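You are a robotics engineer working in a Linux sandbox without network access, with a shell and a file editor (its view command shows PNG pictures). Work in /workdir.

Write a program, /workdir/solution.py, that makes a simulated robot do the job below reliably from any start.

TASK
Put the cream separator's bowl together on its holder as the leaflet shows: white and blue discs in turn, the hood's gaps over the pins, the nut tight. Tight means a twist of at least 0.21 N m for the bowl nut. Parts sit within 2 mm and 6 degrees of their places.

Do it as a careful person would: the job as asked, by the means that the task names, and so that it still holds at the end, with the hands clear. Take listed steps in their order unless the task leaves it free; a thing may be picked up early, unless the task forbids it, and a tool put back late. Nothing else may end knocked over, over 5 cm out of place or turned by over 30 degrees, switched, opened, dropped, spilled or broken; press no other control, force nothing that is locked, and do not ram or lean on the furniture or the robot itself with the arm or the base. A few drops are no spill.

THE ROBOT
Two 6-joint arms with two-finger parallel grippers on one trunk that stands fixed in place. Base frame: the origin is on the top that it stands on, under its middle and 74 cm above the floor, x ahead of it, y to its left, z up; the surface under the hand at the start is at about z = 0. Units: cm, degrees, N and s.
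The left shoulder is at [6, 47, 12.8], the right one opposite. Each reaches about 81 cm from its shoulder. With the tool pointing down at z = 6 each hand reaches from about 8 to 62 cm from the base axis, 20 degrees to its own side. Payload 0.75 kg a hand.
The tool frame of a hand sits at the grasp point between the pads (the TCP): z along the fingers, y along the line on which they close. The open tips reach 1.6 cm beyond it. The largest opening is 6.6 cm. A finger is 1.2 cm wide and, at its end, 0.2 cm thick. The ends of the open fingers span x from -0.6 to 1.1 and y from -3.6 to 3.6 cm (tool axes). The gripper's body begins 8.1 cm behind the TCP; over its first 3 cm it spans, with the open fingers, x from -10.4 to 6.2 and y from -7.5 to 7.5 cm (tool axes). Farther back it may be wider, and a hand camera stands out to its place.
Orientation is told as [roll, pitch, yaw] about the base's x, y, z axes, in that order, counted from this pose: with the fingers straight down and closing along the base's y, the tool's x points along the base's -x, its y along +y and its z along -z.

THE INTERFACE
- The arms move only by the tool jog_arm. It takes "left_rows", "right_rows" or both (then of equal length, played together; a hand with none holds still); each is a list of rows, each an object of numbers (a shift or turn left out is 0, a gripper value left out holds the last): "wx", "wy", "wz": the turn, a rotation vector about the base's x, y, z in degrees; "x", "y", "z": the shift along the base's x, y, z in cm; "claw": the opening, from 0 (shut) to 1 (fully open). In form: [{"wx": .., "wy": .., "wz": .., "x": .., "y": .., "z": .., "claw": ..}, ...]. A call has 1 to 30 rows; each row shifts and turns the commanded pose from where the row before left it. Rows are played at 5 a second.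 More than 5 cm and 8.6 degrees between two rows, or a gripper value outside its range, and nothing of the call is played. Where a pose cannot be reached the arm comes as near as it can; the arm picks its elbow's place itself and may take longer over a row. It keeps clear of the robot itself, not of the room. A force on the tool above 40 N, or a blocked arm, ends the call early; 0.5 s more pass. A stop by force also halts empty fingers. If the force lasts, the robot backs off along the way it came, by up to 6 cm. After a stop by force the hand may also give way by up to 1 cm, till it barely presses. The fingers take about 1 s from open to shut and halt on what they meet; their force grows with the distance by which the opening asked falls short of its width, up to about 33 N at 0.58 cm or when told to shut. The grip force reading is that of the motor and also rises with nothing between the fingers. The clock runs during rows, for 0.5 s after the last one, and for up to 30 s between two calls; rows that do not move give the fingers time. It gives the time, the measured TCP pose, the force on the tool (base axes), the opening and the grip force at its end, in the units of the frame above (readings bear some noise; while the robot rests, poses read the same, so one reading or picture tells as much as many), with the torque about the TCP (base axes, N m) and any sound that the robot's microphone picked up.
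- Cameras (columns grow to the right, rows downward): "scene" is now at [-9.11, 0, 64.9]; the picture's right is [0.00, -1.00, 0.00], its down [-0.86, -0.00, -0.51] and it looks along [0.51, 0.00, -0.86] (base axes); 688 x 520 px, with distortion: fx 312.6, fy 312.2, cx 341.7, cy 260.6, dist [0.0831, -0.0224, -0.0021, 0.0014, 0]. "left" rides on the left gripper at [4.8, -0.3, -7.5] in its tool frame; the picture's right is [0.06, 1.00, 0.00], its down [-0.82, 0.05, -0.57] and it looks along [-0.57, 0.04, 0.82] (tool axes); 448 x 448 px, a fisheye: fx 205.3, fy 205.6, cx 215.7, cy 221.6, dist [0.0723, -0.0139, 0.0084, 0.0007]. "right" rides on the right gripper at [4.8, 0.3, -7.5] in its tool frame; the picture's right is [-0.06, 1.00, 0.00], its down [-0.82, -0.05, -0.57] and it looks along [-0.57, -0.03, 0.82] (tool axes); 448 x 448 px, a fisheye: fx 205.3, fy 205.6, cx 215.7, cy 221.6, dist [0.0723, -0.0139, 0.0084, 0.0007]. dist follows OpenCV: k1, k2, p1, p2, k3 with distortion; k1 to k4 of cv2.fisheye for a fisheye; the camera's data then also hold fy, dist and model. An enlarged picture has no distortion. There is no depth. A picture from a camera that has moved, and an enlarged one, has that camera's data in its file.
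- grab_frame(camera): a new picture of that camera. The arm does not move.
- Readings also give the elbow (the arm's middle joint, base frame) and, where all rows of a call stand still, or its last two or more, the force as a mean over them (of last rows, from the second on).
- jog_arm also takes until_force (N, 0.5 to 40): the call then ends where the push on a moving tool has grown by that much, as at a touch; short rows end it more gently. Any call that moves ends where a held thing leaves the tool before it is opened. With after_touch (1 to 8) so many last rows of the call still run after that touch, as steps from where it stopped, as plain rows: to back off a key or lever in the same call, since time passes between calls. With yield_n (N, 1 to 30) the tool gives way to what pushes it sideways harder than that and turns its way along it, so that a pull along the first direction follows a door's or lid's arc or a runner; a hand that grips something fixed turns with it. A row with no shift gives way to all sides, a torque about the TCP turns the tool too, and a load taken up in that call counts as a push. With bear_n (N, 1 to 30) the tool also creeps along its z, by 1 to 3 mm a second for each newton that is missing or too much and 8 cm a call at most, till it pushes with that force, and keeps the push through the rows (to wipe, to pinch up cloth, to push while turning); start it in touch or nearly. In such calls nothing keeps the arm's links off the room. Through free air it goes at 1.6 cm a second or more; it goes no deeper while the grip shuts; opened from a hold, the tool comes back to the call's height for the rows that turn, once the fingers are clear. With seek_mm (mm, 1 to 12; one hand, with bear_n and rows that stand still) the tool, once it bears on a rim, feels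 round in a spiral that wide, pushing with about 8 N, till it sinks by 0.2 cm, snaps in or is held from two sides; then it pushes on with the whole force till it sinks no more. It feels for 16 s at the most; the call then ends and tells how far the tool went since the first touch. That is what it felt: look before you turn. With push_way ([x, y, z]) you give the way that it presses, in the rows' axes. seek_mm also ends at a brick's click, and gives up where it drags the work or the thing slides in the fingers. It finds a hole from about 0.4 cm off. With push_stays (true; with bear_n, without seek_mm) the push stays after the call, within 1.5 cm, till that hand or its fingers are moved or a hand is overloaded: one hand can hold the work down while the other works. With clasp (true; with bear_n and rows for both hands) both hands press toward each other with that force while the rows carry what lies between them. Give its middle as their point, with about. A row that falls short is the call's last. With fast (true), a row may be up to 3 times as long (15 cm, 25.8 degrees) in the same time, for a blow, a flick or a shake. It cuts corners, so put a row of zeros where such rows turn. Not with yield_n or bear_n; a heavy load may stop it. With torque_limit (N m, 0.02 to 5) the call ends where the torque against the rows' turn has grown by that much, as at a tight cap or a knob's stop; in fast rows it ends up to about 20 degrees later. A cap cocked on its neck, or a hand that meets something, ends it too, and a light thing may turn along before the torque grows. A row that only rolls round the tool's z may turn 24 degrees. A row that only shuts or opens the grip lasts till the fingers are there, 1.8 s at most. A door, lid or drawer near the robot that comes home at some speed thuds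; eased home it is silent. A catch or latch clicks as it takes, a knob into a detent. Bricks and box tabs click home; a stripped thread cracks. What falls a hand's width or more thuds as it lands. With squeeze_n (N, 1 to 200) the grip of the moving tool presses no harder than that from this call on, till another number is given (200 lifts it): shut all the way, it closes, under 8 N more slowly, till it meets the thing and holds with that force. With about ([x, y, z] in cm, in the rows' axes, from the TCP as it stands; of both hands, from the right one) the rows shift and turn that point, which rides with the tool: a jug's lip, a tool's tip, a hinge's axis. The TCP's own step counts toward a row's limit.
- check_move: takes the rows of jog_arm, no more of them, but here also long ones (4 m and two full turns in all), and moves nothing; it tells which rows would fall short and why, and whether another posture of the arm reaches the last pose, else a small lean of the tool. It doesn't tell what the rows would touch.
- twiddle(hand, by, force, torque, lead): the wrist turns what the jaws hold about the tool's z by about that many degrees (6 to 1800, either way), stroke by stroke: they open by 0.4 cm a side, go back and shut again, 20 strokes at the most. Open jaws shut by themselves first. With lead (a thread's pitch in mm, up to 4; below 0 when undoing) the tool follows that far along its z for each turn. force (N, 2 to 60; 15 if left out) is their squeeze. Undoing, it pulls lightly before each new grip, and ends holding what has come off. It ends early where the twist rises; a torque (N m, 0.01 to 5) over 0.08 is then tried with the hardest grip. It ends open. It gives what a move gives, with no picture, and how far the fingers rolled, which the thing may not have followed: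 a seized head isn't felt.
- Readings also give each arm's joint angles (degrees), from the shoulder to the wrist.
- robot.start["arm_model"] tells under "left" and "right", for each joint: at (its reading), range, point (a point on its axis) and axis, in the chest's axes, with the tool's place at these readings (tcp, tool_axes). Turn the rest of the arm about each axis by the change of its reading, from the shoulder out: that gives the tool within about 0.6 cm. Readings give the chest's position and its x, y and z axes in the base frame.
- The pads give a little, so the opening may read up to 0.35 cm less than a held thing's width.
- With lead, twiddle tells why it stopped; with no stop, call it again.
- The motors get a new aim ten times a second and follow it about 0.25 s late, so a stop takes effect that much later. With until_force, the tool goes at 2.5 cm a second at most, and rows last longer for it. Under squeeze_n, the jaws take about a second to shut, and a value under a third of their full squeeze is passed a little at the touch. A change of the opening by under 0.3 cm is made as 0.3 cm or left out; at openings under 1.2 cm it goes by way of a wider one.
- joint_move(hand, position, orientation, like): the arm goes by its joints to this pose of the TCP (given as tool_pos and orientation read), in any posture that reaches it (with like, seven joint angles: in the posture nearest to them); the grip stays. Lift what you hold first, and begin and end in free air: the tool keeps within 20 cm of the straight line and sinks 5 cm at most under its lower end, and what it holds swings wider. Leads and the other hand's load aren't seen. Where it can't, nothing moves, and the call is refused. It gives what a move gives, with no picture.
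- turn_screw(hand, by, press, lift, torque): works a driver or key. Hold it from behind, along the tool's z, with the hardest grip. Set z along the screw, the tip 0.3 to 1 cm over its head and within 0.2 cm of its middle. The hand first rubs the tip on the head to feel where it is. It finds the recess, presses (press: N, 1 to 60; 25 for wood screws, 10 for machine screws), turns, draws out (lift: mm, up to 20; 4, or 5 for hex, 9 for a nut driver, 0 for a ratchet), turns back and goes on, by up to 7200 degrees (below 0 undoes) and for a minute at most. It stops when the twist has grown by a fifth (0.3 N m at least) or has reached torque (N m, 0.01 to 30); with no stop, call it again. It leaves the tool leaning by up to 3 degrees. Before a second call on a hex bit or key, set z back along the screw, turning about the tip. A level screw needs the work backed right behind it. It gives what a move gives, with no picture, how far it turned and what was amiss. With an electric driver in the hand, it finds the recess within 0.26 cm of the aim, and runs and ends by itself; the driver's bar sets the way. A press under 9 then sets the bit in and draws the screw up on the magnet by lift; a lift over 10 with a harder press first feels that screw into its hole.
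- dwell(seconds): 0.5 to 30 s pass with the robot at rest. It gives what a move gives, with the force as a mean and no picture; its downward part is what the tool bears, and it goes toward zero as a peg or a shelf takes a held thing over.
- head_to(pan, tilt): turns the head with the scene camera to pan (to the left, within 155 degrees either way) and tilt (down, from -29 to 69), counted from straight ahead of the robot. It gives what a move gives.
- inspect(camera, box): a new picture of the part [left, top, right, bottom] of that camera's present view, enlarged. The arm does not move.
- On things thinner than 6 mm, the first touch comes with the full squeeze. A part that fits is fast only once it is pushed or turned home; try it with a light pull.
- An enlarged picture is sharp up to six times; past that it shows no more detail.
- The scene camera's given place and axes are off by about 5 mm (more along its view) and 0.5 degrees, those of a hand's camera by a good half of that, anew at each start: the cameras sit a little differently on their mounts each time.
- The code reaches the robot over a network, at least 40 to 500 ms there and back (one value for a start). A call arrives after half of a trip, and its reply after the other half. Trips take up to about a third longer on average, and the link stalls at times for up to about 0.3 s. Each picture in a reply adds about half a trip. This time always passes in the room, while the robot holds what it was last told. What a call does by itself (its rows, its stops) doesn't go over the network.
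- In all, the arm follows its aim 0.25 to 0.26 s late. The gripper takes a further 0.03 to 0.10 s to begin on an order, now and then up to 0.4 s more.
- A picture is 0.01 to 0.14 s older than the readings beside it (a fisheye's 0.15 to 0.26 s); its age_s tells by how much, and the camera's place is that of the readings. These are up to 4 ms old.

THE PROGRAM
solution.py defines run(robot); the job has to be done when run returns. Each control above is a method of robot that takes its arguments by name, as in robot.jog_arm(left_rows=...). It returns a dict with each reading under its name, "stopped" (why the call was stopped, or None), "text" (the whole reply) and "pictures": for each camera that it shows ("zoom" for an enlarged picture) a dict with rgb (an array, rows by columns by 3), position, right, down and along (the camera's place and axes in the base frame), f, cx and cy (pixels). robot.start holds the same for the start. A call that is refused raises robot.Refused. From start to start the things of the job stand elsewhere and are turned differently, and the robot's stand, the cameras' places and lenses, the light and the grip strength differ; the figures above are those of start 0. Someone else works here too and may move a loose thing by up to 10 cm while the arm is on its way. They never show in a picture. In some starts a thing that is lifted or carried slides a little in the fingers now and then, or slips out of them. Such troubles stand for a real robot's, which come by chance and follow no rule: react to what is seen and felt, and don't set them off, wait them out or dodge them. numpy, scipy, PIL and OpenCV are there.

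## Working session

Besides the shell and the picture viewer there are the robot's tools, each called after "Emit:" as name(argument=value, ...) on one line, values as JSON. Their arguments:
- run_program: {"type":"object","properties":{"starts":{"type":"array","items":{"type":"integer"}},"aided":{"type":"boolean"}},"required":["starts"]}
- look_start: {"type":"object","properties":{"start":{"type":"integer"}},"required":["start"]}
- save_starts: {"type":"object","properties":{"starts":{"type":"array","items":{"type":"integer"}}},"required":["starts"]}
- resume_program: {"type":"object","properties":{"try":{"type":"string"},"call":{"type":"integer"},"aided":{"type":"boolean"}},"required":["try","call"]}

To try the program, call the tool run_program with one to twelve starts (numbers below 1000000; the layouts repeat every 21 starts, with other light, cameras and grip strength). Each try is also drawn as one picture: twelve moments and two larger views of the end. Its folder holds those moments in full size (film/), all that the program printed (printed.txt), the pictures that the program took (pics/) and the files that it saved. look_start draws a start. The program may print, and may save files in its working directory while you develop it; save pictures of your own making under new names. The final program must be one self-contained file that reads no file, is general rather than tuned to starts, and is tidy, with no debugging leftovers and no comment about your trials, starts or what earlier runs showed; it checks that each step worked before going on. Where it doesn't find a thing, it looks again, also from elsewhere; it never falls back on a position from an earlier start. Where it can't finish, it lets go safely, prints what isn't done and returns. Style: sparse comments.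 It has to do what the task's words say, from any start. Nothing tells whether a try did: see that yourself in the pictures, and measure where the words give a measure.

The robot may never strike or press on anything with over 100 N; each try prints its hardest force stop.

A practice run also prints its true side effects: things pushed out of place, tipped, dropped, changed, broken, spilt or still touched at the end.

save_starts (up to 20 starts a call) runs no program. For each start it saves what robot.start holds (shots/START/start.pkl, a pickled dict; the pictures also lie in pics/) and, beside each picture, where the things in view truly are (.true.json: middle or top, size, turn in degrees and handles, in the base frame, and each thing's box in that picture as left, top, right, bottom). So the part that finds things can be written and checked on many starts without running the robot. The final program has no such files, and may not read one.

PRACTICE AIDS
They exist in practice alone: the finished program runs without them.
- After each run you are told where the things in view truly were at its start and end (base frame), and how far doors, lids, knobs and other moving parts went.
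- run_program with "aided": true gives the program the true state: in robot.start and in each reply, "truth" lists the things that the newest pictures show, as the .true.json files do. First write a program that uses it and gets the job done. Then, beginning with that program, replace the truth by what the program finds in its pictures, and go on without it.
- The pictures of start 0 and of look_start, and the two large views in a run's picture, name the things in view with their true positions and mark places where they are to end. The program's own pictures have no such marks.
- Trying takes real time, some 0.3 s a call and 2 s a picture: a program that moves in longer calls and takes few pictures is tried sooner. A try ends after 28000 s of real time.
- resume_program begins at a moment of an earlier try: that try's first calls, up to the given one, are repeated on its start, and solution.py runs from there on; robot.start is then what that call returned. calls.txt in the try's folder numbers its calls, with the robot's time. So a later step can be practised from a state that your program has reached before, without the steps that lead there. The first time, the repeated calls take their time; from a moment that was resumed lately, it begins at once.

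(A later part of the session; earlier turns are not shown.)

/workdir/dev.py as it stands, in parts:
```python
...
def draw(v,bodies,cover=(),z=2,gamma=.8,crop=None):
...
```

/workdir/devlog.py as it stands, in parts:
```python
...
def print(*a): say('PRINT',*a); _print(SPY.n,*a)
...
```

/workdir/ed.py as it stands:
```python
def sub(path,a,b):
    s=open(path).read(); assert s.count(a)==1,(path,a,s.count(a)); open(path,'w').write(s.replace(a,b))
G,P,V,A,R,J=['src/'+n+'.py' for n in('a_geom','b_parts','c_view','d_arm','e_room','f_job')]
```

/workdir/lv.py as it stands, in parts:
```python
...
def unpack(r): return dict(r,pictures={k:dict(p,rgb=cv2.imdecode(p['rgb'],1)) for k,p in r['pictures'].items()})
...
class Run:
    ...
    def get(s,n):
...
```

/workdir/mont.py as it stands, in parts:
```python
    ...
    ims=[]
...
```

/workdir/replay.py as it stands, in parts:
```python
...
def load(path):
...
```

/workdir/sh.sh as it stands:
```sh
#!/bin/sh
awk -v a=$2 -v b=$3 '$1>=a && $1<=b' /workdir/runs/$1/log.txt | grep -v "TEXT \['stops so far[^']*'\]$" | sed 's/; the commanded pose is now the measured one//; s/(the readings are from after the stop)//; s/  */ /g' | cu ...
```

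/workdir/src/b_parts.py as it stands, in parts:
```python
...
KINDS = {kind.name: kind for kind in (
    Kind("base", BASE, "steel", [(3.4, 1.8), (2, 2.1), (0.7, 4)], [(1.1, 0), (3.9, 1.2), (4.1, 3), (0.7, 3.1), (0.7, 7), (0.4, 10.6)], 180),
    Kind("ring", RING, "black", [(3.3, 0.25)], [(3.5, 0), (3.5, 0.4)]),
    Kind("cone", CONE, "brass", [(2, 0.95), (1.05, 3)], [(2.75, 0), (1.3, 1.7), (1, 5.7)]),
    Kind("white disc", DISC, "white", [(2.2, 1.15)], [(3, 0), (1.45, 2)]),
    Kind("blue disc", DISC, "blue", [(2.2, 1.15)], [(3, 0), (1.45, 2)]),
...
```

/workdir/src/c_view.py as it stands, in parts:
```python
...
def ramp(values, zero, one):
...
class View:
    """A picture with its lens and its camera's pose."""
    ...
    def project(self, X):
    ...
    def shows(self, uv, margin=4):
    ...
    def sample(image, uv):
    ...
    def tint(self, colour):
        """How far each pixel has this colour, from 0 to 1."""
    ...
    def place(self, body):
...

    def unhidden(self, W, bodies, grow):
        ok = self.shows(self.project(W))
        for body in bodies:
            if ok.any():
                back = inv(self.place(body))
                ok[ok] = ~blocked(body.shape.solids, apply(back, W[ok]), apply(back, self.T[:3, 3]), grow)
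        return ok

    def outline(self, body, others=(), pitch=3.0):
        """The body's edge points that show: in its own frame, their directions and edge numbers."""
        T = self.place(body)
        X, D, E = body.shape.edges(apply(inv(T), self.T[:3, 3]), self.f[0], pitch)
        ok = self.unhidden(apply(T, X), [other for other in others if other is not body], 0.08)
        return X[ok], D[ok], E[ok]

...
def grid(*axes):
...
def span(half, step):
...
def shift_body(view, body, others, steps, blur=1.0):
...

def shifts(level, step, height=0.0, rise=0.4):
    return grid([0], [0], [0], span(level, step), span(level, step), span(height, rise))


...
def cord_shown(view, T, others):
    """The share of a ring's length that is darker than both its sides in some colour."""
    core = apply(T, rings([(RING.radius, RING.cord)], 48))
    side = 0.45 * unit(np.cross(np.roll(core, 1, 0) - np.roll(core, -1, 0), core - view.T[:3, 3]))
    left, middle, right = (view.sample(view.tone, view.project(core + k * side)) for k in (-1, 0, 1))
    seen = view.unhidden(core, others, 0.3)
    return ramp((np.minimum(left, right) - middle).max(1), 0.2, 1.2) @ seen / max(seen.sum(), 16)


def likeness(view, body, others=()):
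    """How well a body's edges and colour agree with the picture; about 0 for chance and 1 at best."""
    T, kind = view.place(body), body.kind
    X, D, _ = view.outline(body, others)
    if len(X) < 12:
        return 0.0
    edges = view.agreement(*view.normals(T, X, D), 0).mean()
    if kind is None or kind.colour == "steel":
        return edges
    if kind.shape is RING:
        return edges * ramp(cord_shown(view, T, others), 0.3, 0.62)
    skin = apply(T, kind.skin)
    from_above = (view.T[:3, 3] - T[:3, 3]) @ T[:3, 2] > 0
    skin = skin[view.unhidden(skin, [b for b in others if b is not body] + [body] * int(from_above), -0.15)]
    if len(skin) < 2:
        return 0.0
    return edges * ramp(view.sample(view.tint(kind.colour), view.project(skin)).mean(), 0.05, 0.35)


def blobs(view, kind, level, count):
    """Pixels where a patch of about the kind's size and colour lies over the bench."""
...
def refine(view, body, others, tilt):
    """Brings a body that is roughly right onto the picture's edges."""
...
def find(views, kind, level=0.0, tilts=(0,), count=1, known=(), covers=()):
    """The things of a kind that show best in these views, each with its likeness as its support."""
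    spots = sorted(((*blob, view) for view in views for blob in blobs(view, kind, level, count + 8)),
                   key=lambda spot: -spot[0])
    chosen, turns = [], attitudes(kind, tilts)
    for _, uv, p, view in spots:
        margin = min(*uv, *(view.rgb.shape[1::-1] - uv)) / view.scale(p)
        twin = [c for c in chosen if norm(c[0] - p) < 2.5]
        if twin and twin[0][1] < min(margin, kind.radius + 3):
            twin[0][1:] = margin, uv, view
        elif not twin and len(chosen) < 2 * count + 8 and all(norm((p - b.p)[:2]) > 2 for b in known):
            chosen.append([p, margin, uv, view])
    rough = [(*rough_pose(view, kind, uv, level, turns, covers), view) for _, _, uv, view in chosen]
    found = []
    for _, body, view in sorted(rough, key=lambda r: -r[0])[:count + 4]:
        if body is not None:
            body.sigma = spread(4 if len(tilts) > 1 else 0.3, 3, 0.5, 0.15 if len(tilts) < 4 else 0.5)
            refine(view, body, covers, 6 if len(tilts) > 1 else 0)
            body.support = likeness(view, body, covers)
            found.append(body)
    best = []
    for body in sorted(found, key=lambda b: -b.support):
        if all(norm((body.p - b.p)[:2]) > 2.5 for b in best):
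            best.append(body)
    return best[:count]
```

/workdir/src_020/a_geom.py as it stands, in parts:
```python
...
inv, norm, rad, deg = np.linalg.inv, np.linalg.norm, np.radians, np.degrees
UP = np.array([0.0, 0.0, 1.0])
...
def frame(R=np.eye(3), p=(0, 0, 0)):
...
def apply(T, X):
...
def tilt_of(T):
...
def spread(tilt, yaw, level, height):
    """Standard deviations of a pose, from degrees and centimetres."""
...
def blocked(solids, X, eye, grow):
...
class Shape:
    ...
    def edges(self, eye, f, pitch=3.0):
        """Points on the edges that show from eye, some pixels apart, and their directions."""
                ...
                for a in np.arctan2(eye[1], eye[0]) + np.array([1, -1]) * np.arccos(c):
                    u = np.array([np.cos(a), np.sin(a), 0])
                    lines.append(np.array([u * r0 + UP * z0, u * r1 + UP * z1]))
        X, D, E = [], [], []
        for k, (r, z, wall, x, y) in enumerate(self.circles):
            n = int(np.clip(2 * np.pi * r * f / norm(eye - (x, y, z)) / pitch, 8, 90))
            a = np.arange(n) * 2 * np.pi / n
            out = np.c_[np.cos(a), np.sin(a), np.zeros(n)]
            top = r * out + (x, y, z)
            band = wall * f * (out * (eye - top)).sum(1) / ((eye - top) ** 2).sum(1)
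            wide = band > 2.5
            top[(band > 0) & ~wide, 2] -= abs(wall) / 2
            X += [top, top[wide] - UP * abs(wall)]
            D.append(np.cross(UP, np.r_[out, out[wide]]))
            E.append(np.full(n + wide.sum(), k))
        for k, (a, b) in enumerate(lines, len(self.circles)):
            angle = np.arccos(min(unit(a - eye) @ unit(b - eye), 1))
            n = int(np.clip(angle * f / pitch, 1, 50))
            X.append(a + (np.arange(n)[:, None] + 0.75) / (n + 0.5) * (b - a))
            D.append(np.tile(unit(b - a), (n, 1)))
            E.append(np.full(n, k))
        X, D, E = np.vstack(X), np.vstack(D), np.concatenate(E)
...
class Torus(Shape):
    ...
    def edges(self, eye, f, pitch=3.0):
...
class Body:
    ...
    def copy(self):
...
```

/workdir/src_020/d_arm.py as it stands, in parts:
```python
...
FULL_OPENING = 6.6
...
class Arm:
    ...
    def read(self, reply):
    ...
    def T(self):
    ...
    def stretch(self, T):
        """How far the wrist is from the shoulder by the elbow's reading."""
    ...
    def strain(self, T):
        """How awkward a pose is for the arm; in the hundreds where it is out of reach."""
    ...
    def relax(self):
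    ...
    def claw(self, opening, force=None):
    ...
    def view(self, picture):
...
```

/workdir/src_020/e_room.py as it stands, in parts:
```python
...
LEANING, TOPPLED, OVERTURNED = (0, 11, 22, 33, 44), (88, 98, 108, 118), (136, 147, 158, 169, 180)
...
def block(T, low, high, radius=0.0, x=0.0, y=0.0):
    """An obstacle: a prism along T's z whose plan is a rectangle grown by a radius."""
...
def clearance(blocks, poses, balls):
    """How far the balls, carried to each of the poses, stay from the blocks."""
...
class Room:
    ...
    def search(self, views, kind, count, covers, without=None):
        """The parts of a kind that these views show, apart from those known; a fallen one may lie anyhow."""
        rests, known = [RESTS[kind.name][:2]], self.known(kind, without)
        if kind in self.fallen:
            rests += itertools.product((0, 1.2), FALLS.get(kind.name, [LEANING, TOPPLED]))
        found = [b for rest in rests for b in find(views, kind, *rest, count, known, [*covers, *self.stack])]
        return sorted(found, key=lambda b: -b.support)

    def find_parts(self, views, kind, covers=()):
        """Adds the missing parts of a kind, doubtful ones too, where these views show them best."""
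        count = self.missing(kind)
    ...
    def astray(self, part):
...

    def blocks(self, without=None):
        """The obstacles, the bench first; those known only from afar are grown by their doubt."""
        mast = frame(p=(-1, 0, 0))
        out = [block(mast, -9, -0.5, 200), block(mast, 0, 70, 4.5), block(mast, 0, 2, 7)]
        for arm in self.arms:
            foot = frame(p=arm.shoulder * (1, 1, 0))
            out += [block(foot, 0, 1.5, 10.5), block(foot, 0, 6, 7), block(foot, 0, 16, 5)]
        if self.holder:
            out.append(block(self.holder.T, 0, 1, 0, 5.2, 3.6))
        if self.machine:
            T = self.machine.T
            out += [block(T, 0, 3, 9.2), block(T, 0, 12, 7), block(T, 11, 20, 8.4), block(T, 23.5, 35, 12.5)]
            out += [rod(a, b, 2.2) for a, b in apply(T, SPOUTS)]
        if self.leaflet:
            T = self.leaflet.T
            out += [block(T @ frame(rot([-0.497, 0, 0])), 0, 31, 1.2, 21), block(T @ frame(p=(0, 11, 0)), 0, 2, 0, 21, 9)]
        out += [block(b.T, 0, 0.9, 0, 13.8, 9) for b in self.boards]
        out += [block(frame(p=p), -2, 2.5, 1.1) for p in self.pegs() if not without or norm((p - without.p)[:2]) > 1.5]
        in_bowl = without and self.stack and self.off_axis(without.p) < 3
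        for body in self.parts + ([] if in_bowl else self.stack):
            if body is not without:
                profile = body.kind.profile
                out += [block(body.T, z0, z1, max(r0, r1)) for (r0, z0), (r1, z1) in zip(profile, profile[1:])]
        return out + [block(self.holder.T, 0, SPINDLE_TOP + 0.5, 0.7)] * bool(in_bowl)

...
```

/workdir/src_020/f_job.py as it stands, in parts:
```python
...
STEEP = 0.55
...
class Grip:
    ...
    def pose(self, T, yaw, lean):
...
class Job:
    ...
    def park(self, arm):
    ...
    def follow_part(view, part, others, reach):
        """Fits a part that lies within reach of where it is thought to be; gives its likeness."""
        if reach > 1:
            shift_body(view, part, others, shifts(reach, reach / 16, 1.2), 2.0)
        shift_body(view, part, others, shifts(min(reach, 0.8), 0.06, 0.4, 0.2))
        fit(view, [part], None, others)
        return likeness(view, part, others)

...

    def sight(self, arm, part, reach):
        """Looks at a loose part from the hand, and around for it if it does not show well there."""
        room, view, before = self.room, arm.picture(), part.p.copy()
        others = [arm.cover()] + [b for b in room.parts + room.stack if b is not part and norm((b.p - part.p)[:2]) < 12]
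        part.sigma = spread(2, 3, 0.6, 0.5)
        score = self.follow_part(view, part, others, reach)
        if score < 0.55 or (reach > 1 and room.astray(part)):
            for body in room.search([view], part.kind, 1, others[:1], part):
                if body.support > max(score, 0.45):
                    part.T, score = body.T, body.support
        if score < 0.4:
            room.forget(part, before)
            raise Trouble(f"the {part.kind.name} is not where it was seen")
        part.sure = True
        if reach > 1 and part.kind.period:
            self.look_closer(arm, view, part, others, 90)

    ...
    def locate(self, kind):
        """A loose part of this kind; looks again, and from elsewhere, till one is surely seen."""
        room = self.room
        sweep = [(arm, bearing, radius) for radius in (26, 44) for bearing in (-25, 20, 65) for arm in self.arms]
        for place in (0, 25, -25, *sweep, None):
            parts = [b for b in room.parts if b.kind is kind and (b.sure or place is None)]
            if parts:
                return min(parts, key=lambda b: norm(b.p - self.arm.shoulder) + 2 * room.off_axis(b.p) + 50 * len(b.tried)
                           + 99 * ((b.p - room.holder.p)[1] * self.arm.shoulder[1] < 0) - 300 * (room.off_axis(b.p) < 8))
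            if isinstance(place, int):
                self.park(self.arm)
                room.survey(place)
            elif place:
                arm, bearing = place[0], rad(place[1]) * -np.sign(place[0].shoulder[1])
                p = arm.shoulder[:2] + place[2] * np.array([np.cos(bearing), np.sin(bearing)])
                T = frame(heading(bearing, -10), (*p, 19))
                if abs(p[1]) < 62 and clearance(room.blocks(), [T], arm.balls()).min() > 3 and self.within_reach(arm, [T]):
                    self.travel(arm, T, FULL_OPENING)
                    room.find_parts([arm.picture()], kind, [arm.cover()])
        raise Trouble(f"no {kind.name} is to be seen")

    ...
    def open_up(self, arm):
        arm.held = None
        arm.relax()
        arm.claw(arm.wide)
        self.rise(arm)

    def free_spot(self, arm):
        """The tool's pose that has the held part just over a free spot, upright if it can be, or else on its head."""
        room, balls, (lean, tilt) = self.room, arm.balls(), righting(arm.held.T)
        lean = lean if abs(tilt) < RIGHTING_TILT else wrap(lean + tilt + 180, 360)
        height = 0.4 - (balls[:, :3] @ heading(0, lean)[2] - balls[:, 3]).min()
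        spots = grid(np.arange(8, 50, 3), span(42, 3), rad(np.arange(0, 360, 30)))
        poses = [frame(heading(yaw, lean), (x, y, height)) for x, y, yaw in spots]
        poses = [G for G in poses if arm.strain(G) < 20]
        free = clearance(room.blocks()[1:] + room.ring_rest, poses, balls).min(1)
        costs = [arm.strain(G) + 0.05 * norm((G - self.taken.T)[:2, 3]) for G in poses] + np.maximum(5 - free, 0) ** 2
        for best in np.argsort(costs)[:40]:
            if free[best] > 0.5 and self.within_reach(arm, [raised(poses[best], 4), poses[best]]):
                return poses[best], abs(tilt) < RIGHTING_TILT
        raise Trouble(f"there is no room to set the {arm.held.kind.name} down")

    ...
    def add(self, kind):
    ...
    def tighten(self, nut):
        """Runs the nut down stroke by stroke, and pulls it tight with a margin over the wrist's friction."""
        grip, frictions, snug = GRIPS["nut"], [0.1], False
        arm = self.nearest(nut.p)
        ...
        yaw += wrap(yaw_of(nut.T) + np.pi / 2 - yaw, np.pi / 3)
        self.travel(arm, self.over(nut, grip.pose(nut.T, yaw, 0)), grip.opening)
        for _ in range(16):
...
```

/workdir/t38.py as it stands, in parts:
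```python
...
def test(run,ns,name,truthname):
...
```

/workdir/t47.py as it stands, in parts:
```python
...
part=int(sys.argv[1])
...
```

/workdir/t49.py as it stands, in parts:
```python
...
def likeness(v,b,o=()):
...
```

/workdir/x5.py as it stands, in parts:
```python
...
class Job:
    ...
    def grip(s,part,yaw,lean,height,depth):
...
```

```bash
cd /workdir && export OMP_NUM_THREADS=1 && while pgrep -f t49.py >/dev/null; do sleep 3; done; cat o1.txt; cat > t50.py <<'E'
from dev import *
D=pickle.load(open('ridge0.pkl','rb'))+pickle.load(open('ridge1.pkl','rb'))
def ridge(f): return ramp((np.minimum(f['l'],f['r'])-f['m']).max(1),.2,1.2).sum()/max(len(f['m']),16)
def even(f):
    m=f['m'].mean(1)
    return np.mean(m<np.percentile(m,20)+2.5) if len(m) else 0
def nolighter(f):
    return np.mean((np.maximum(f['l'],f['r'])-f['m']).mean(1)>-.3) if len(f['m']) else 0
for key in('survey','sight','held','seat','false','falsehand','falseseat'):
    F=[(r,n,f) for r,n,k,f in D if k==key and len(f['m'])]
    if key=='survey':
        best={}
        for r,n,f in F:
            if r not in best or f['e']>best[r][2]['e']: best[r]=(r,n,f)
        F=list(best.values())
    A=np.array([[f['e'],ridge(f),f['black'].mean(),even(f),nolighter(f)] for r,n,f in F])
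    print(key,len(A))
    if 'false' in key:
        o=np.argsort(-A[:,0]*np.maximum(ramp(A[:,1],.3,.62),.7*A[:,2]))[:14]
    else: o=np.argsort(A[:,0]*ramp(A[:,1],.3,.62))[:7].tolist()+np.argsort(A[:,2])[:4].tolist()+np.argsort(A[:,3])[:3].tolist()
    for i in o: print('    ',F[i][0],F[i][1],A[i],F[i][2]['p'].round(0))
E
python3 t50.py
```

```text
survey 48
     020_start65 0 [0.77 0.58 1.   1.   1.  ] [ 28. -52.   2.]
     016_start30 0 [0.69 0.64 1.   1.   0.98] [ 30. -56.   1.]
     017_start51 0 [0.77 0.79 0.99 1.   1.  ] [ 31. -56.   1.]
     016_start39 0 [0.78 0.81 0.96 1.   1.  ] [ 29. -51.   1.]
     020_start67 0 [0.78 0.82 0.95 1.   1.  ] [ 28. -50.   1.]
     017_start56 0 [0.79 0.71 0.98 1.   1.  ] [ 22. -49.   1.]
     018_start56 0 [0.8  0.71 0.99 1.   1.  ] [ 22. -49.   1.]
     016_start36 0 [0.81 0.89 0.85 1.   1.  ] [ 14. -32.   1.]
     017_start57 0 [0.82 0.84 0.89 1.   1.  ] [ 13. -32.   2.]
     018_start57 0 [0.82 0.86 0.89 1.   1.  ] [ 13. -32.   2.]
     019_start57 0 [0.82 0.84 0.91 1.   1.  ] [ 13. -32.   1.]
     020_start59 0 [0.88 0.97 1.   0.98 1.  ] [ 26. -48.   0.]
     016_start21 0 [0.85 0.81 0.98 1.   1.  ] [ 28. -48.   0.]
     016_start31 0 [0.81 0.82 0.98 1.   1.  ] [ 39. -37.   1.]
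sight 146
     017_start45 307 [0.72 0.23 0.23 0.46 0.62] [27.  6.  3.]
     017_start57 603 [0.59 0.27 0.12 0.71 0.69] [27.  5.  3.]
     018_start48 575 [0.46 0.12 0.09 0.29 0.73] [22. -9.  1.]
     016_start32 206 [0.65 0.21 0.1  0.38 0.69] [ 22. -10.   2.]
     017_start52 306 [0.7  0.25 0.24 0.31 0.67] [26.  6.  3.]
     018_start48 159 [0.54 0.31 0.37 0.46 1.  ] [ 23. -10.   1.]
     020_start65 362 [0.54 0.5  0.75 0.77 0.97] [ 33. -41.   1.]
     018_start48 575 [0.46 0.12 0.09 0.29 0.73] [22. -9.  1.]
     016_start32 206 [0.65 0.21 0.1  0.38 0.69] [ 22. -10.   2.]
     017_start57 603 [0.59 0.27 0.12 0.71 0.69] [27.  5.  3.]
     017_start45 307 [0.72 0.23 0.23 0.46 0.62] [27.  6.  3.]
     018_start48 575 [0.46 0.12 0.09 0.29 0.73] [22. -9.  1.]
     017_start52 306 [0.7  0.25 0.24 0.31 0.67] [26.  6.  3.]
     016_start32 206 [0.65 0.21 0.1  0.38 0.69] [ 22. -10.   2.]
held 388
     020_start69 132 [0.71 0.39 1.   0.76 0.76] [ 21. -10.   3.]
     016_start31 119 [0.63 0.88 1.   1.   1.  ] [27.  5.  3.]
     016_start36 95 [0.67 0.75 1.   1.   1.  ] [27.  5.  3.]
     016_start24 81 [0.7  0.86 0.74 0.61 1.  ] [27.  4. 14.]
     016_start30 72 [0.72 0.93 0.91 0.97 1.  ] [ 30. -55.   5.]
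     020_start59 83 [0.75 0.84 0.81 0.67 1.  ] [27.  0.  4.]
     016_start24 86 [0.75 0.84 0.75 0.67 1.  ] [27.  4. 13.]
     016_start24 81 [0.7  0.86 0.74 0.61 1.  ] [27.  4. 14.]
     019_start57 72 [0.88 0.98 0.74 0.91 1.  ] [27.  5. 14.]
     016_start24 86 [0.75 0.84 0.75 0.67 1.  ] [27.  4. 13.]
     017_start57 93 [0.9  0.99 0.75 0.88 1.  ] [27.  5. 13.]
     020_start59 73 [0.95 1.   0.89 0.48 1.  ] [27.  0. 14.]
     016_start28 72 [0.91 0.99 0.99 0.5  1.  ] [ 28. -48.   5.]
     020_start65 388 [0.78 0.98 0.91 0.52 1.  ] [26. -5.  4.]
seat 64
     019_start47 94 [0.31 0.91 0.9  0.96 1.  ] [25. -6.  3.]
     018_start37 91 [0.33 0.73 0.67 0.77 0.86] [ 22. -11.   3.]
     018_start47 130 [0.35 0.83 0.77 0.91 1.  ] [25. -6.  3.]
     020_start69 139 [0.37 0.69 0.65 1.   0.95] [ 21. -10.   3.]
     018_start38 106 [0.38 0.62 0.36 0.71 0.79] [26.  0.  3.]
     018_start56 106 [0.42 0.61 0.71 0.71 1.  ] [27. -5.  3.]
     017_start25 98 [0.42 0.98 0.85 1.   1.  ] [27. -5.  3.]
     018_start57 91 [0.81 0.91 0.23 1.   1.  ] [27.  5.  3.]
     019_start57 92 [0.84 0.9  0.24 1.   1.  ] [27.  5.  3.]
     017_start57 115 [0.84 0.9  0.3  1.   1.  ] [27.  5.  3.]
     018_start38 119 [0.46 0.87 0.31 0.91 0.96] [26. -0.  3.]
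     018_start56 106 [0.42 0.61 0.71 0.71 1.  ] [27. -5.  3.]
     018_start38 106 [0.38 0.62 0.36 0.71 0.79] [26.  0.  3.]
     018_start37 91 [0.33 0.73 0.67 0.77 0.86] [ 22. -11.   3.]
false 521
     017_start44 0 [0.87 0.88 0.99 1.   1.  ] [ 27. -54.   0.]
     016_start32 0 [0.86 0.85 0.94 1.   1.  ] [ 20. -58.   0.]
     016_start24 0 [0.86 0.78 0.99 1.   1.  ] [ 21. -41.   1.]
     017_start32 0 [0.86 0.83 0.93 1.   1.  ] [ 20. -58.   0.]
     018_start43 0 [0.86 0.89 1.   1.   1.  ] [ 23. -59.   0.]
     017_start44 0 [0.85 0.84 0.94 1.   1.  ] [ 27. -54.   0.]
     016_start32 0 [0.85 0.83 0.92 1.   1.  ] [ 20. -58.   0.]
     020_start68 0 [0.85 0.9  1.   1.   1.  ] [ 29. -53.   0.]
     017_start32 0 [0.84 0.83 0.93 1.   1.  ] [ 20. -58.   0.]
     017_start25 0 [0.83 0.86 1.   1.   1.  ] [ 29. -51.   0.]
     016_start24 0 [0.82 0.76 0.99 1.   1.  ] [ 21. -41.   0.]
     018_start37 0 [0.82 0.83 1.   1.   1.  ] [ 20. -58.   0.]
     019_start37 0 [0.82 0.83 1.   1.   1.  ] [ 20. -58.   0.]
     018_start47 0 [0.82 0.84 0.99 1.   1.  ] [ 28. -54.   0.]
falsehand 18
     019_start38 91 [0.48 0.57 0.57 0.66 1.  ] [25. -1.  5.]
     018_start48 516 [0.6  0.36 0.48 0.48 0.96] [23. -9.  1.]
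     020_start65 155 [0.35 0.46 0.34 0.46 1.  ] [37.  9. -0.]
     019_start38 108 [0.26 0.03 0.93 1.   0.98] [63. 69. -0.]
     020_start65 290 [0.58 0.38 0.05 0.93 1.  ] [ 21. -37.   1.]
     020_start65 225 [0.57 0.38 0.07 0.91 1.  ] [ 21. -37.   1.]
     019_start38 86 [0.52 0.27 0.32 0.44 1.  ] [26. -1.  5.]
     017_start57 719 [0.26 0.36 0.22 0.35 0.94] [39. 24.  1.]
     017_start52 634 [0.2  0.3  0.34 0.79 0.92] [ 34. -63.   1.]
     018_start48 337 [0.27 0.06 0.22 0.47 1.  ] [32. 52.  1.]
     017_start57 380 [0.19 0.27 0.21 0.85 1.  ] [ 21. -64.   1.]
     018_start48 276 [0.21 0.19 0.18 1.   0.97] [20. 52.  1.]
     017_start57 321 [0.2  0.15 0.19 1.   0.92] [ 35. -64.   1.]
     017_start57 207 [0.17 0.   0.14 1.   0.95] [35. 67.  2.]
falseseat 28
     018_start38 54 [0.25 0.23 0.38 1.   1.  ] [28. -2.  3.]
     019_start38 56 [0.24 0.18 0.35 0.91 1.  ] [28. -2.  3.]
     020_start69 95 [0.14 0.21 0.55 0.72 0.89] [ 21. -12.   3.]
     018_start56 68 [0.25 0.34 0.27 0.48 1.  ] [25. -7.  3.]
     020_start59 54 [0.17 0.1  0.38 0.44 1.  ] [29. -2.  3.]
     019_start48 54 [0.11 0.19 0.3  0.46 0.96] [21. -7.  3.]
     020_start66 50 [0.19 0.27 0.17 0.81 0.96] [24.  3.  3.]
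     018_start43 54 [0.18 0.3  0.17 0.47 1.  ] [ 21. -13.   3.]
     018_start45 55 [0.18 0.21 0.16 0.92 0.96] [24.  3.  3.]
     018_start52 109 [0.13 0.28 0.15 0.88 1.  ] [25.  3.  3.]
     020_start61 58 [0.15 0.25 0.14 0.76 0.97] [26. -8.  3.]
     018_start57 51 [0.09 0.17 0.15 0.55 0.97] [28.  6.  3.]
     020_start64 117 [0.15 0.13 0.08 0.7  1.  ] [ 20. -12.   3.]
     020_start67 56 [0.05 0.07 0.2  0.74 0.97] [29. -5.  3.]
```

```bash
cd /workdir && export OMP_NUM_THREADS=1 && cat >> t50.py <<'E'
print('-----')
tr={}
for r,n,k,f in D:
    if k=='survey': tr[r]=f['p']
F=[(r,n,f) for r,n,k,f in D if k=='false' and len(f['m']) and r in tr and norm((f['p']-tr[r])[:2])>4]
A=np.array([[f['e'],ridge(f),f['black'].mean()] for r,n,f in F])
new=A[:,0]*ramp(A[:,1]+.4*A[:,2],.45,.85); old=A[:,0]*ramp(A[:,1],.3,.62)
for i in np.argsort(-np.maximum(new,old))[:14]: print(F[i][0],A[i],'old %.2f new %.2f'%(old[i],new[i]),F[i][2]['p'].round(0))
E
python3 t50.py | sed -n '/-----/,$p'
```

```text
-----
016_start30 [0.69 0.53 0.22] old 0.49 new 0.28 [ 30. -34.   1.]
017_start51 [0.71 0.51 0.11] old 0.47 new 0.19 [ 32. -35.  -0.]
020_start61 [0.69 0.51 0.16] old 0.45 new 0.21 [ 33. -27.   1.]
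020_start65 [0.6  0.54 0.03] old 0.45 new 0.16 [ 31. -28.   1.]
016_start30 [0.7  0.51 0.16] old 0.45 new 0.21 [ 30. -34.   0.]
016_start37 [0.66 0.52 0.2 ] old 0.45 new 0.24 [ 33. -34.   1.]
020_start65 [0.59 0.54 0.03] old 0.44 new 0.15 [ 30. -28.   1.]
020_start58 [0.67 0.51 0.16] old 0.44 new 0.20 [ 32. -34.   1.]
017_start37 [0.67 0.51 0.16] old 0.43 new 0.20 [ 34. -35.   0.]
018_start37 [0.66 0.51 0.16] old 0.43 new 0.20 [ 34. -35.   0.]
019_start37 [0.66 0.51 0.16] old 0.43 new 0.20 [ 34. -35.   0.]
017_start37 [0.65 0.51 0.2 ] old 0.43 new 0.23 [ 33. -34.   1.]
018_start48 [0.66 0.51 0.18] old 0.43 new 0.21 [ 32. -33.  -0.]
020_start60 [0.7  0.5  0.12] old 0.43 new 0.16 [ 34. -28.  -0.]
```

```bash
cd /workdir && export OMP_NUM_THREADS=1 && python3 - <<'E'
from ed import *
# ring
sub(V,'''    """The share of a ring's length that is darker than both its sides in some colour."""''',
'''    """How far a ring's cord is black, and darker than both its sides in some colour, from 0 to 1."""''')
sub(V,'''    seen = view.unhidden(core, others, 0.3)
    return ramp((np.minimum(left, right) - middle).max(1), 0.2, 1.2) @ seen / max(seen.sum(), 16)
''','''    seen, black = view.unhidden(core, others, 0.3), view.sample(view.tint("black"), view.project(core))
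    ridge = ramp((np.minimum(left, right) - middle).max(1), 0.2, 1.2)
    return ramp((ridge + 0.4 * black) @ seen / max(seen.sum(), 16), 0.45, 0.85)
''')
sub(V,'edges * ramp(cord_shown(view, T, others), 0.3, 0.62)','edges * cord_shown(view, T, others)')
# bands seen from below
sub(G,'''            top = r * out + (x, y, z)
            band = wall * f * (out * (eye - top)).sum(1) / ((eye - top) ** 2).sum(1)
            wide = band > 2.5
            top[(band > 0) & ~wide, 2] -= abs(wall) / 2
            X += [top, top[wide] - UP * abs(wall)]
''','''            half = UP * np.copysign(wall / 2, eye[2] - z + abs(wall) / 2)
            near = r * out + (x, y, z - abs(wall) / 2) + half
            band = wall * f * (out * (eye - near)).sum(1) / ((eye - near) ** 2).sum(1)
            wide = band > 2.5
            near[(band > 0) & ~wide] -= half
            X += [near, near[wide] - 2 * half]
''')
sub(V,'''def shifts(level, step, height=0.0, rise=0.4):
    return grid([0], [0], [0], span(level, step), span(level, step), span(height, rise))
''','''def shifts(level, step, height=0.0, rise=0.4, turn=0):
    return grid([0], [0], span(rad(turn), rad(4)), span(level, step), span(level, step), span(height, rise))
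''')
sub(V,'''            body.support = likeness(view, body, covers)
''','''            shown = len(view.outline(body, covers)[0]) / len(body.shape.edges(view.eye(body), view.f[0])[0])
            body.support = likeness(view, body, covers) * ramp(shown, 0.1, 0.5)
''')
sub(V,'''    def unhidden(self, W, bodies, grow):
        ok = self.shows(self.project(W))
        for body in bodies:
            if ok.any():
                back = inv(self.place(body))
                ok[ok] = ~blocked(body.shape.solids, apply(back, W[ok]), apply(back, self.T[:3, 3]), grow)
        return ok
''','''    def eye(self, body):
        """The camera's place in a body's frame."""
        return apply(inv(self.place(body)), self.T[:3, 3])

    def unhidden(self, W, bodies, grow):
        ok = self.shows(self.project(W))
        for body in bodies:
            if ok.any():
                ok[ok] = ~blocked(body.shape.solids, apply(inv(self.place(body)), W[ok]), self.eye(body), grow)
        return ok
''')
sub(V,'''        T = self.place(body)
        X, D, E = body.shape.edges(apply(inv(T), self.T[:3, 3]), self.f[0], pitch)
        ok = self.unhidden(apply(T, X), [other for other in others if other is not body], 0.08)
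''','''        X, D, E = body.shape.edges(self.eye(body), self.f[0], pitch)
        ok = self.unhidden(apply(self.place(body), X), [other for other in others if other is not body], 0.08)
''')
sub(V,'''    from_above = (view.T[:3, 3] - T[:3, 3]) @ T[:3, 2] > 0
    skin = skin[view.unhidden(skin, [b for b in others if b is not body] + [body] * int(from_above), -0.15)]
''','''    skin = skin[view.unhidden(skin, [b for b in others if b is not body] + [body] * int(view.eye(body)[2] > 0), -0.15)]
''')
# plausibility
sub(R,'''        found = [b for rest in rests for b in find(views, kind, *rest, count, known, [*covers, *self.stack])]
        return sorted(found, key=lambda b: -b.support)
''','''        found = [b for rest in rests for b in find(views, kind, *rest, count, known, [*covers, *self.stack])]
        bulk = np.c_[kind.bulk, np.zeros(len(kind.bulk))]
        found = [b for b in found if clearance(self.fixtures()[1:], [b.T], bulk).min() > -2.5]
        return sorted(found, key=lambda b: -b.support)
''')
sub(R,'''    def blocks(self, without=None):
        """The obstacles, the bench first; those known only from afar are grown by their doubt."""
''','''    def fixtures(self):
        """The obstacles that stay put, the bench first; those known only from afar are grown by their doubt."""
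''')
sub(R,'''        out += [block(b.T, 0, 0.9, 0, 13.8, 9) for b in self.boards]
        out += [block(frame(p=p)''','''        return out + [block(b.T, 0, 0.9, 0, 13.8, 9) for b in self.boards]

    def blocks(self, without=None):
        """All obstacles, the bench first, but for one part that is to be taken."""
        out = self.fixtures()
        out += [block(frame(p=p)''')
# sight
sub(J,'''            shift_body(view, part, others, shifts(reach, reach / 16, 1.2), 2.0)
''','''            shift_body(view, part, others, shifts(reach, reach / 16, 1.2, turn=20 * (abs(part.T[2, 2]) < STEEP)), 2.0)
''')
sub(J,'''        score = self.follow_part(view, part, others, reach)
        if score < 0.55 or (reach > 1 and room.astray(part)):
            for body in room.search([view], part.kind, 1, others[:1], part):
                if body.support > max(score, 0.45):
                    part.T, score = body.T, body.support
        if score < 0.4:
''','''        score, astray = self.follow_part(view, part, others, reach), reach > 1 and room.astray(part)
        if astray:
            refine(view, part, others, 10)
            score = likeness(view, part, others)
        if score < 0.55 or astray:
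            for body in room.search([view], part.kind, 1, others[:1], part)[::-1]:
                if body.support > max(score + 0.08 + 0.02 * norm(body.p - before), 0.45):
                    part.T, score = body.T, body.support
        if score < 0.55:
            room.fallen.add(part.kind)
        if score < 0.4:
''')
sub(J,'''            if isinstance(place, int):
                self.park(self.arm)
''','''            if place:
                room.fallen.add(kind)
            if isinstance(place, int):
                self.park(self.arm)
''')
sub(J,'poses = [G for G in poses if arm.strain(G) < 20]','poses = [G for G in poses if arm.strain(G) < 20 and arm.stretch(G) > 24]')
sub(J,'''grip.pose(nut.T, yaw, 0)), grip.opening)''','''grip.pose(nut.T, yaw, 0)), FULL_OPENING)''')
sub(J,'''            arm.relax()
            arm.claw(grip.opening)
            nut.T''','''            arm.relax()
            arm.claw(FULL_OPENING)
            nut.T''')
E
python3 - <<'E'
s=open('/workdir/src/f_job.py').read()
i=s.index('    def sight'); print(s[i:i+1400])
E
```

```text
    def sight(self, arm, part, reach):
        """Looks at a loose part from the hand, and around for it if it does not show well there."""
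        room, view, before = self.room, arm.picture(), part.p.copy()
        others = [arm.cover()] + [b for b in room.parts + room.stack if b is not part and norm((b.p - part.p)[:2]) < 12]
        part.sigma = spread(2, 3, 0.6, 0.5)
        score, astray = self.follow_part(view, part, others, reach), reach > 1 and room.astray(part)
        if astray:
            refine(view, part, others, 10)
            score = likeness(view, part, others)
        if score < 0.55 or astray:
            for body in room.search([view], part.kind, 1, others[:1], part)[::-1]:
                if body.support > max(score + 0.08 + 0.02 * norm(body.p - before), 0.45):
                    part.T, score = body.T, body.support
        if score < 0.55:
            room.fallen.add(part.kind)
        if score < 0.4:
            room.forget(part, before)
            raise Trouble(f"the {part.kind.name} is not where it was seen")
        part.sure = True
        if reach > 1 and part.kind.period:
            self.look_closer(arm, view, part, others, 90)

    def check_hold(self, arm, view, others, turn=0):
        """Finds how the held part sits in the fingers now."""
        held = arm.held
        if abs(arm.opening - held.grip.width) > 0.5:
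            raise Trouble(f
```

```bash
cd /workdir && export OMP_NUM_THREADS=1 && python3 - <<'E'
from ed import *
sub(J,'others[:1], part)[::-1]:','others[:1], part):')
sub(V,'''            shown = len(view.outline(body, covers)[0]) / len(body.shape.edges(view.eye(body), view.f[0])[0])
''','''            shown = len(view.outline(body, covers)[0]) / (len(body.shape.edges(view.eye(body), view.f[0])[0]) + 1)
''')
E
./sh.sh 020_start69 20 125 200 | grep -v "TEXT\|CHECK\|unreach" | head -40; echo; ls runs/020_start70; cat runs/020_start70/printed.txt | tail -20
```

```text
20 53s grip base left twist 47 lean 25
24 63s sight 2.5 base s0.67 L0.70 [36.75 37.29 -0.62] y46 t0.2 true [37.6, 36.8, 5.3] err [-0.84 0.5 -0.62] y47 t0
25 63s grip base left twist 48 lean 25
29 69s sight 0.8 base s0.76 L0.68 [36.48 37.21 -0.47] y46 t0.7 true [37.6, 36.8, 5.3] err [-1.07 0.44 -0.47] y47 t0
32 73s claw 0.0 1.27 22.6
35 75s picked 1.27 ('base s0.68 L0.64 [36.3 37.32 3.44] y46 t1.2 true [37.4, 36.8, 9.3] err [-0.99 0.52 -0.56] y46 t1', array([2.27, 0.05, 5.99]))
35 75s PRINT flips {'top disc'}
39 85s PRINT Setback: FAULT dropped base at [32.44 2.71 8.8 ]
43 88s claw 3.5 3.49 0.1
44 88s PRINT Setback: the base is not in its seat
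46 120s claw 3.5 3.49 0.1
48 120s grip base left twist 8 lean 25
51 123s sight 2.5 base s0.53 L0.60 [40.74 15.34 2.71] y-18 t44.0 true [34.1, 1.8, 5.3] err [10.3 14.03 1.22] y-58 t0
51 123s grip base None
51 123s picked 3.49 None
51 123s PRINT Setback: the base lies out of reach
53 156s claw 3.5 3.49 0.0
63 166s survey 0 [21.29 -9.59 0. ] ring 0.87 [ 24.1 -53.7 1.2] t0 cone 0.72 [36.8 14.8 -0.3] t0 hood 0.68 [ 43.4 -31.3 0.2] t1 nut 0.92 [ 3.3 -18.7 0.1] t0 base 0.55 [34.3 2.1 -0.4] t0 15
64 166s grip base right twist 10 lean 15
68 178s sight 2.5 base s0.77 L0.64 [33.49 2.25 0.15] y-59 t0.8 true [34.1, 1.8, 5.3] err [-0.63 0.53 0.15] y-58 t0
69 178s grip base right twist 9 lean 15
73 217s sight 0.8 base s0.72 L0.67 [33.54 2.58 0.11] y-59 t1.1 true [34.1, 1.8, 5.3] err [-0.59 0.89 0.11] y-58 t0
75 222s claw 0.0 1.27 23.0
78 224s picked 1.27 ('base s0.75 L0.69 [33.45 2.35 3.67] y-59 t1.7 true [34.1, 1.7, 8.9] err [-0.62 0.8 0.07] y-58 t1', array([1.45, 0.04, 6.25]))
81 232s watch#80 seen 86 sup 0.72 jump 0.1 [-0.06 0.07 -0. ] | held base s0.78 L0.73 [21.07 -9.58 4.22] y-90 t0.2 true [21.2, -10.1, 9.3] err [-0.12 0.51 0.22] y-89 t1
86 242s watch#86 seen 96 sup 0.70 jump 0.1 [-0.04 0.07 0.02] | held base s0.80 L0.73 [21.37 -9.69 3.21] y-90 t0.2 true [21.5, -10.2, 8.4] err [-0.12 0.52 0.11] y-89 t0
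88 245s watch#88 seen 98 sup 0.78 jump 0.1 [-0.05 0.08 0.02] | held base s0.80 L0.75 [21.34 -9.63 3.23] y-90 t0.1 true [21.4, -10.1, 8.4] err [-0.06 0.48 0.13] y-89 t0
90 249s watch#90 seen 120 sup 0.68 jump 0.1 [-0.02 0.04 0.01] | held base s0.76 L0.78 [21.46 -9.44 1.54] y-91 t0.4 true [21.5, -9.9, 6.7] err [-0.06 0.49 0.14] y-90 t0
90 249s lowered to 1.00 (0, 0, 0): 1.54 [-0.7, -2.6, 12.4]
92 253s claw 3.5 3.46 0.0
94 256s watch#94 seen 98 sup 0.67 jump 0.1 [-0.15 0.08 -0.26]
95 256s seated True base s0.69 L0.69 [21.37 -9.49 1.3 ] y-91 t0.6 true [21.5, -9.9, 6.7] err [-0.18 0.42 -0.1 ] y-90 t0 sup 0.725130890052356
96 256s grip ring right twist 0 lean 0
99 270s sight 2.5 ring s0.77 L0.81 [ 24.64 -54. 1.4 ] y0 t0.8 true [23.8, -54.1, 1.5] err [0.84 0.1 0.1 ] y-96 t0
100 270s grip ring right twist 1 lean 0
103 278s sight 0.8 ring s0.64 L0.76 [ 24.76 -53.82 1.37] y-0 t0.9 true [23.8, -54.1, 1.5] err [0.96 0.28 0.07] y-96 t0
105 286s claw 6.0 5.54 0.1
107 288s picked 5.55 ('ring s0.75 L0.94 [ 24.72 -53.81 5.47] y-0 t2.4 true [23.9, -54.1, 5.5] err [0.83 0.3 0.16] y-97 t0', array([ 0.09, -0. , 1.51]))
110 301s watch#110 seen 272 sup 0.60 jump 0.3 [-0.15 0.12 -0.01] | held ring s0.88 L0.90 [21.08 -9.33 13.51] y88 t0.9 true [21.4, -9.7, 13.5] err [-0.32 0.36 0.21] y-8 t2
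112 304s watch#112 seen 284 sup 0.61 jump 0.3 [-0.15 0.1 -0.01] | held ring s0.91 L0.91 [21.29 -9.46 12.92] y88 t1.1 true [21.6, -9.8, 12.8] err [-0.3 0.34 0.32] y-8 t2

calls.txt
film
film.png
log.pkl
pics
printed.txt
solution.py
0 faults None {'base': 2}
34 flips {'top disc'}
38 Setback: FAULT dropped base at [23.36 21.76  8.63]
43 Setback: the base is not in its seat
45 Setback: the base lies out of reach
```

```bash
cd /workdir && export OMP_NUM_THREADS=1 && cat > t51.py <<'E'
from t38 import *
def survey(run,n): 
    R=Run(run); return [k for k in range(n-8,n+1) if k in R.calls and R.calls[k]['name']=='inspect' and R.calls[k]['k']['camera']=='scene'][-6:]
test('020_start58',survey('020_start58',66),'base','bowl base')
for n in(49,54,69,73,96): test('020_start58',[n],'base','bowl base')
E
python3 t51.py
```

```text
020_start58 61 true [([27.7, 40.8, 2.4], 110)] 23s
     0.65 [26.7 40.   2.1] t109 | 0.57 [25.9 38.5  3.8] t109 | 0.48 [48.  -7.4  6.3] t50 | 0.41 [25.  11.6  4.7] t11 | 0.41 [24.7 11.5  5.4] t11 |
020_start58 49 true [([27.7, 40.8, 2.4], 110)] 18s
     0.43 [27.8 40.   6.2] t51 | 0.39 [27.2 39.8  5.1] t50 | 0.36 [22.7 16.9  4.2] t111 | 0.29 [24.6 12.1  3.2] t114 | 0.21 [27.2 12.6  5.5] t23 |
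020_start58 54 true [([27.7, 40.8, 2.4], 110)] 16s
     0.54 [12.  45.7  3.2] t117 | 0.50 [12.1 47.2  5.4] t91 | 0.38 [20.2 52.7  6.9] t26 | 0.35 [19.8 51.1  5.3] t25 | 0.34 [19.9 51.8  5.6] t41 |
020_start58 69 true [([27.7, 40.8, 2.4], 110)] 18s
     0.46 [25.1 24.8  5. ] t49 | 0.45 [25.7 21.9  3.5] t106 | 0.43 [24.7 26.4  6.4] t52 | 0.43 [25.9 22.9  4.4] t110 | 0.21 [27.5 24.1  5.1] t29 |
020_start58 73 true [([27.7, 40.8, 2.4], 110)] 21s
     0.49 [17.1 49.9  5.1] t98 | 0.41 [13.9 51.1  2.5] t110 | 0.32 [21.3 35.8  6.8] t51 | 0.29 [22.2 33.8  5.4] t13 | 0.24 [14.  51.4  5.6] t28 |
020_start58 96 true [([27.7, 40.8, 2.4], 110)] 20s
     0.47 [26.2 22.6  4.2] t109 | 0.47 [25.1 24.7  4.9] t49 | 0.45 [25.6 21.7  3. ] t111 | 0.44 [24.7 26.4  6.4] t52 | 0.24 [24.2 24.4  5.2] t27 |
```

```bash
cd /workdir && export OMP_NUM_THREADS=1 && cat > t52.py <<'E'
from lv import *
import time
R=Run('020_start58'); ims=[]; kind=KINDS['base']
ns=[k for k in range(58,67) if R.calls[k]['name']=='inspect']; views=[View(unpack(R.calls[n]['r'])['pictures']['zoom']) for n in ns]
b0=find(views,kind,0,TOPPLED)[0]; print(b0.T,b0.support)
for n in(49,54,69,73,96):
    v,B,c=R.get(n); part=b0.copy(); part.sigma=spread(2,3,.6,.5); t0=time.time()
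    s=Job.follow_part(v,part,c,2.5); refine(v,part,c,10); s2=likeness(v,part,c)
    bl=blobs(v,kind,0,9)
    print(n,'%.2f %.2f'%(s,s2),apply(part.T,UP*5.3),round(tilt_of(part.T)),'%.1fs'%(time.time()-t0),[b[2].round()[:2].tolist() for b in bl])
    im=draw(v,[part],c,z=1.4)
    for b in bl: cv2.circle(im,tuple((b[1]*1.4).astype(int)),5,(0,0,255),2)
    ims.append(im)
out(ims,3)
E
python3 t52.py
```

```text
[[-0.51 -0.27  0.81 22.42]
 [ 0.33  0.81  0.48 37.48]
 [-0.79  0.52 -0.33  3.81]
 [ 0.    0.    0.    1.  ]] 0.6542727829430851
49 0.43 0.65 [25.25 39.78  0.25] 114 1.9s [[35.0, 52.0], [44.0, 20.0], [24.0, 12.0], [11.0, 54.0], [23.0, 58.0], [33.0, 10.0], [6.0, 36.0], [29.0, 41.0], [31.0, 34.0]]
54 0.38 0.48 [27.17 36.32  1.09] 116 2.2s [[14.0, 42.0], [31.0, 50.0], [30.0, 41.0], [22.0, 50.0], [33.0, 61.0]]
69 0.59 0.68 [26.96 40.34  1.44] 104 2.3s [[23.0, 39.0], [6.0, 35.0], [25.0, 24.0], [15.0, 50.0], [17.0, 56.0], [30.0, 44.0], [36.0, 29.0]]
73 0.52 0.44 [26.4  41.54  3.24] 105 1.0s [[10.0, 55.0], [11.0, 42.0], [15.0, 49.0], [8.0, 64.0], [25.0, 37.0], [38.0, 28.0], [26.0, 51.0], [18.0, 66.0]]
96 0.57 0.66 [26.9  40.24  0.69] 104 2.3s [[23.0, 39.0], [6.0, 35.0], [25.0, 24.0], [15.0, 49.0], [18.0, 56.0], [30.0, 44.0], [36.0, 29.0]]
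```

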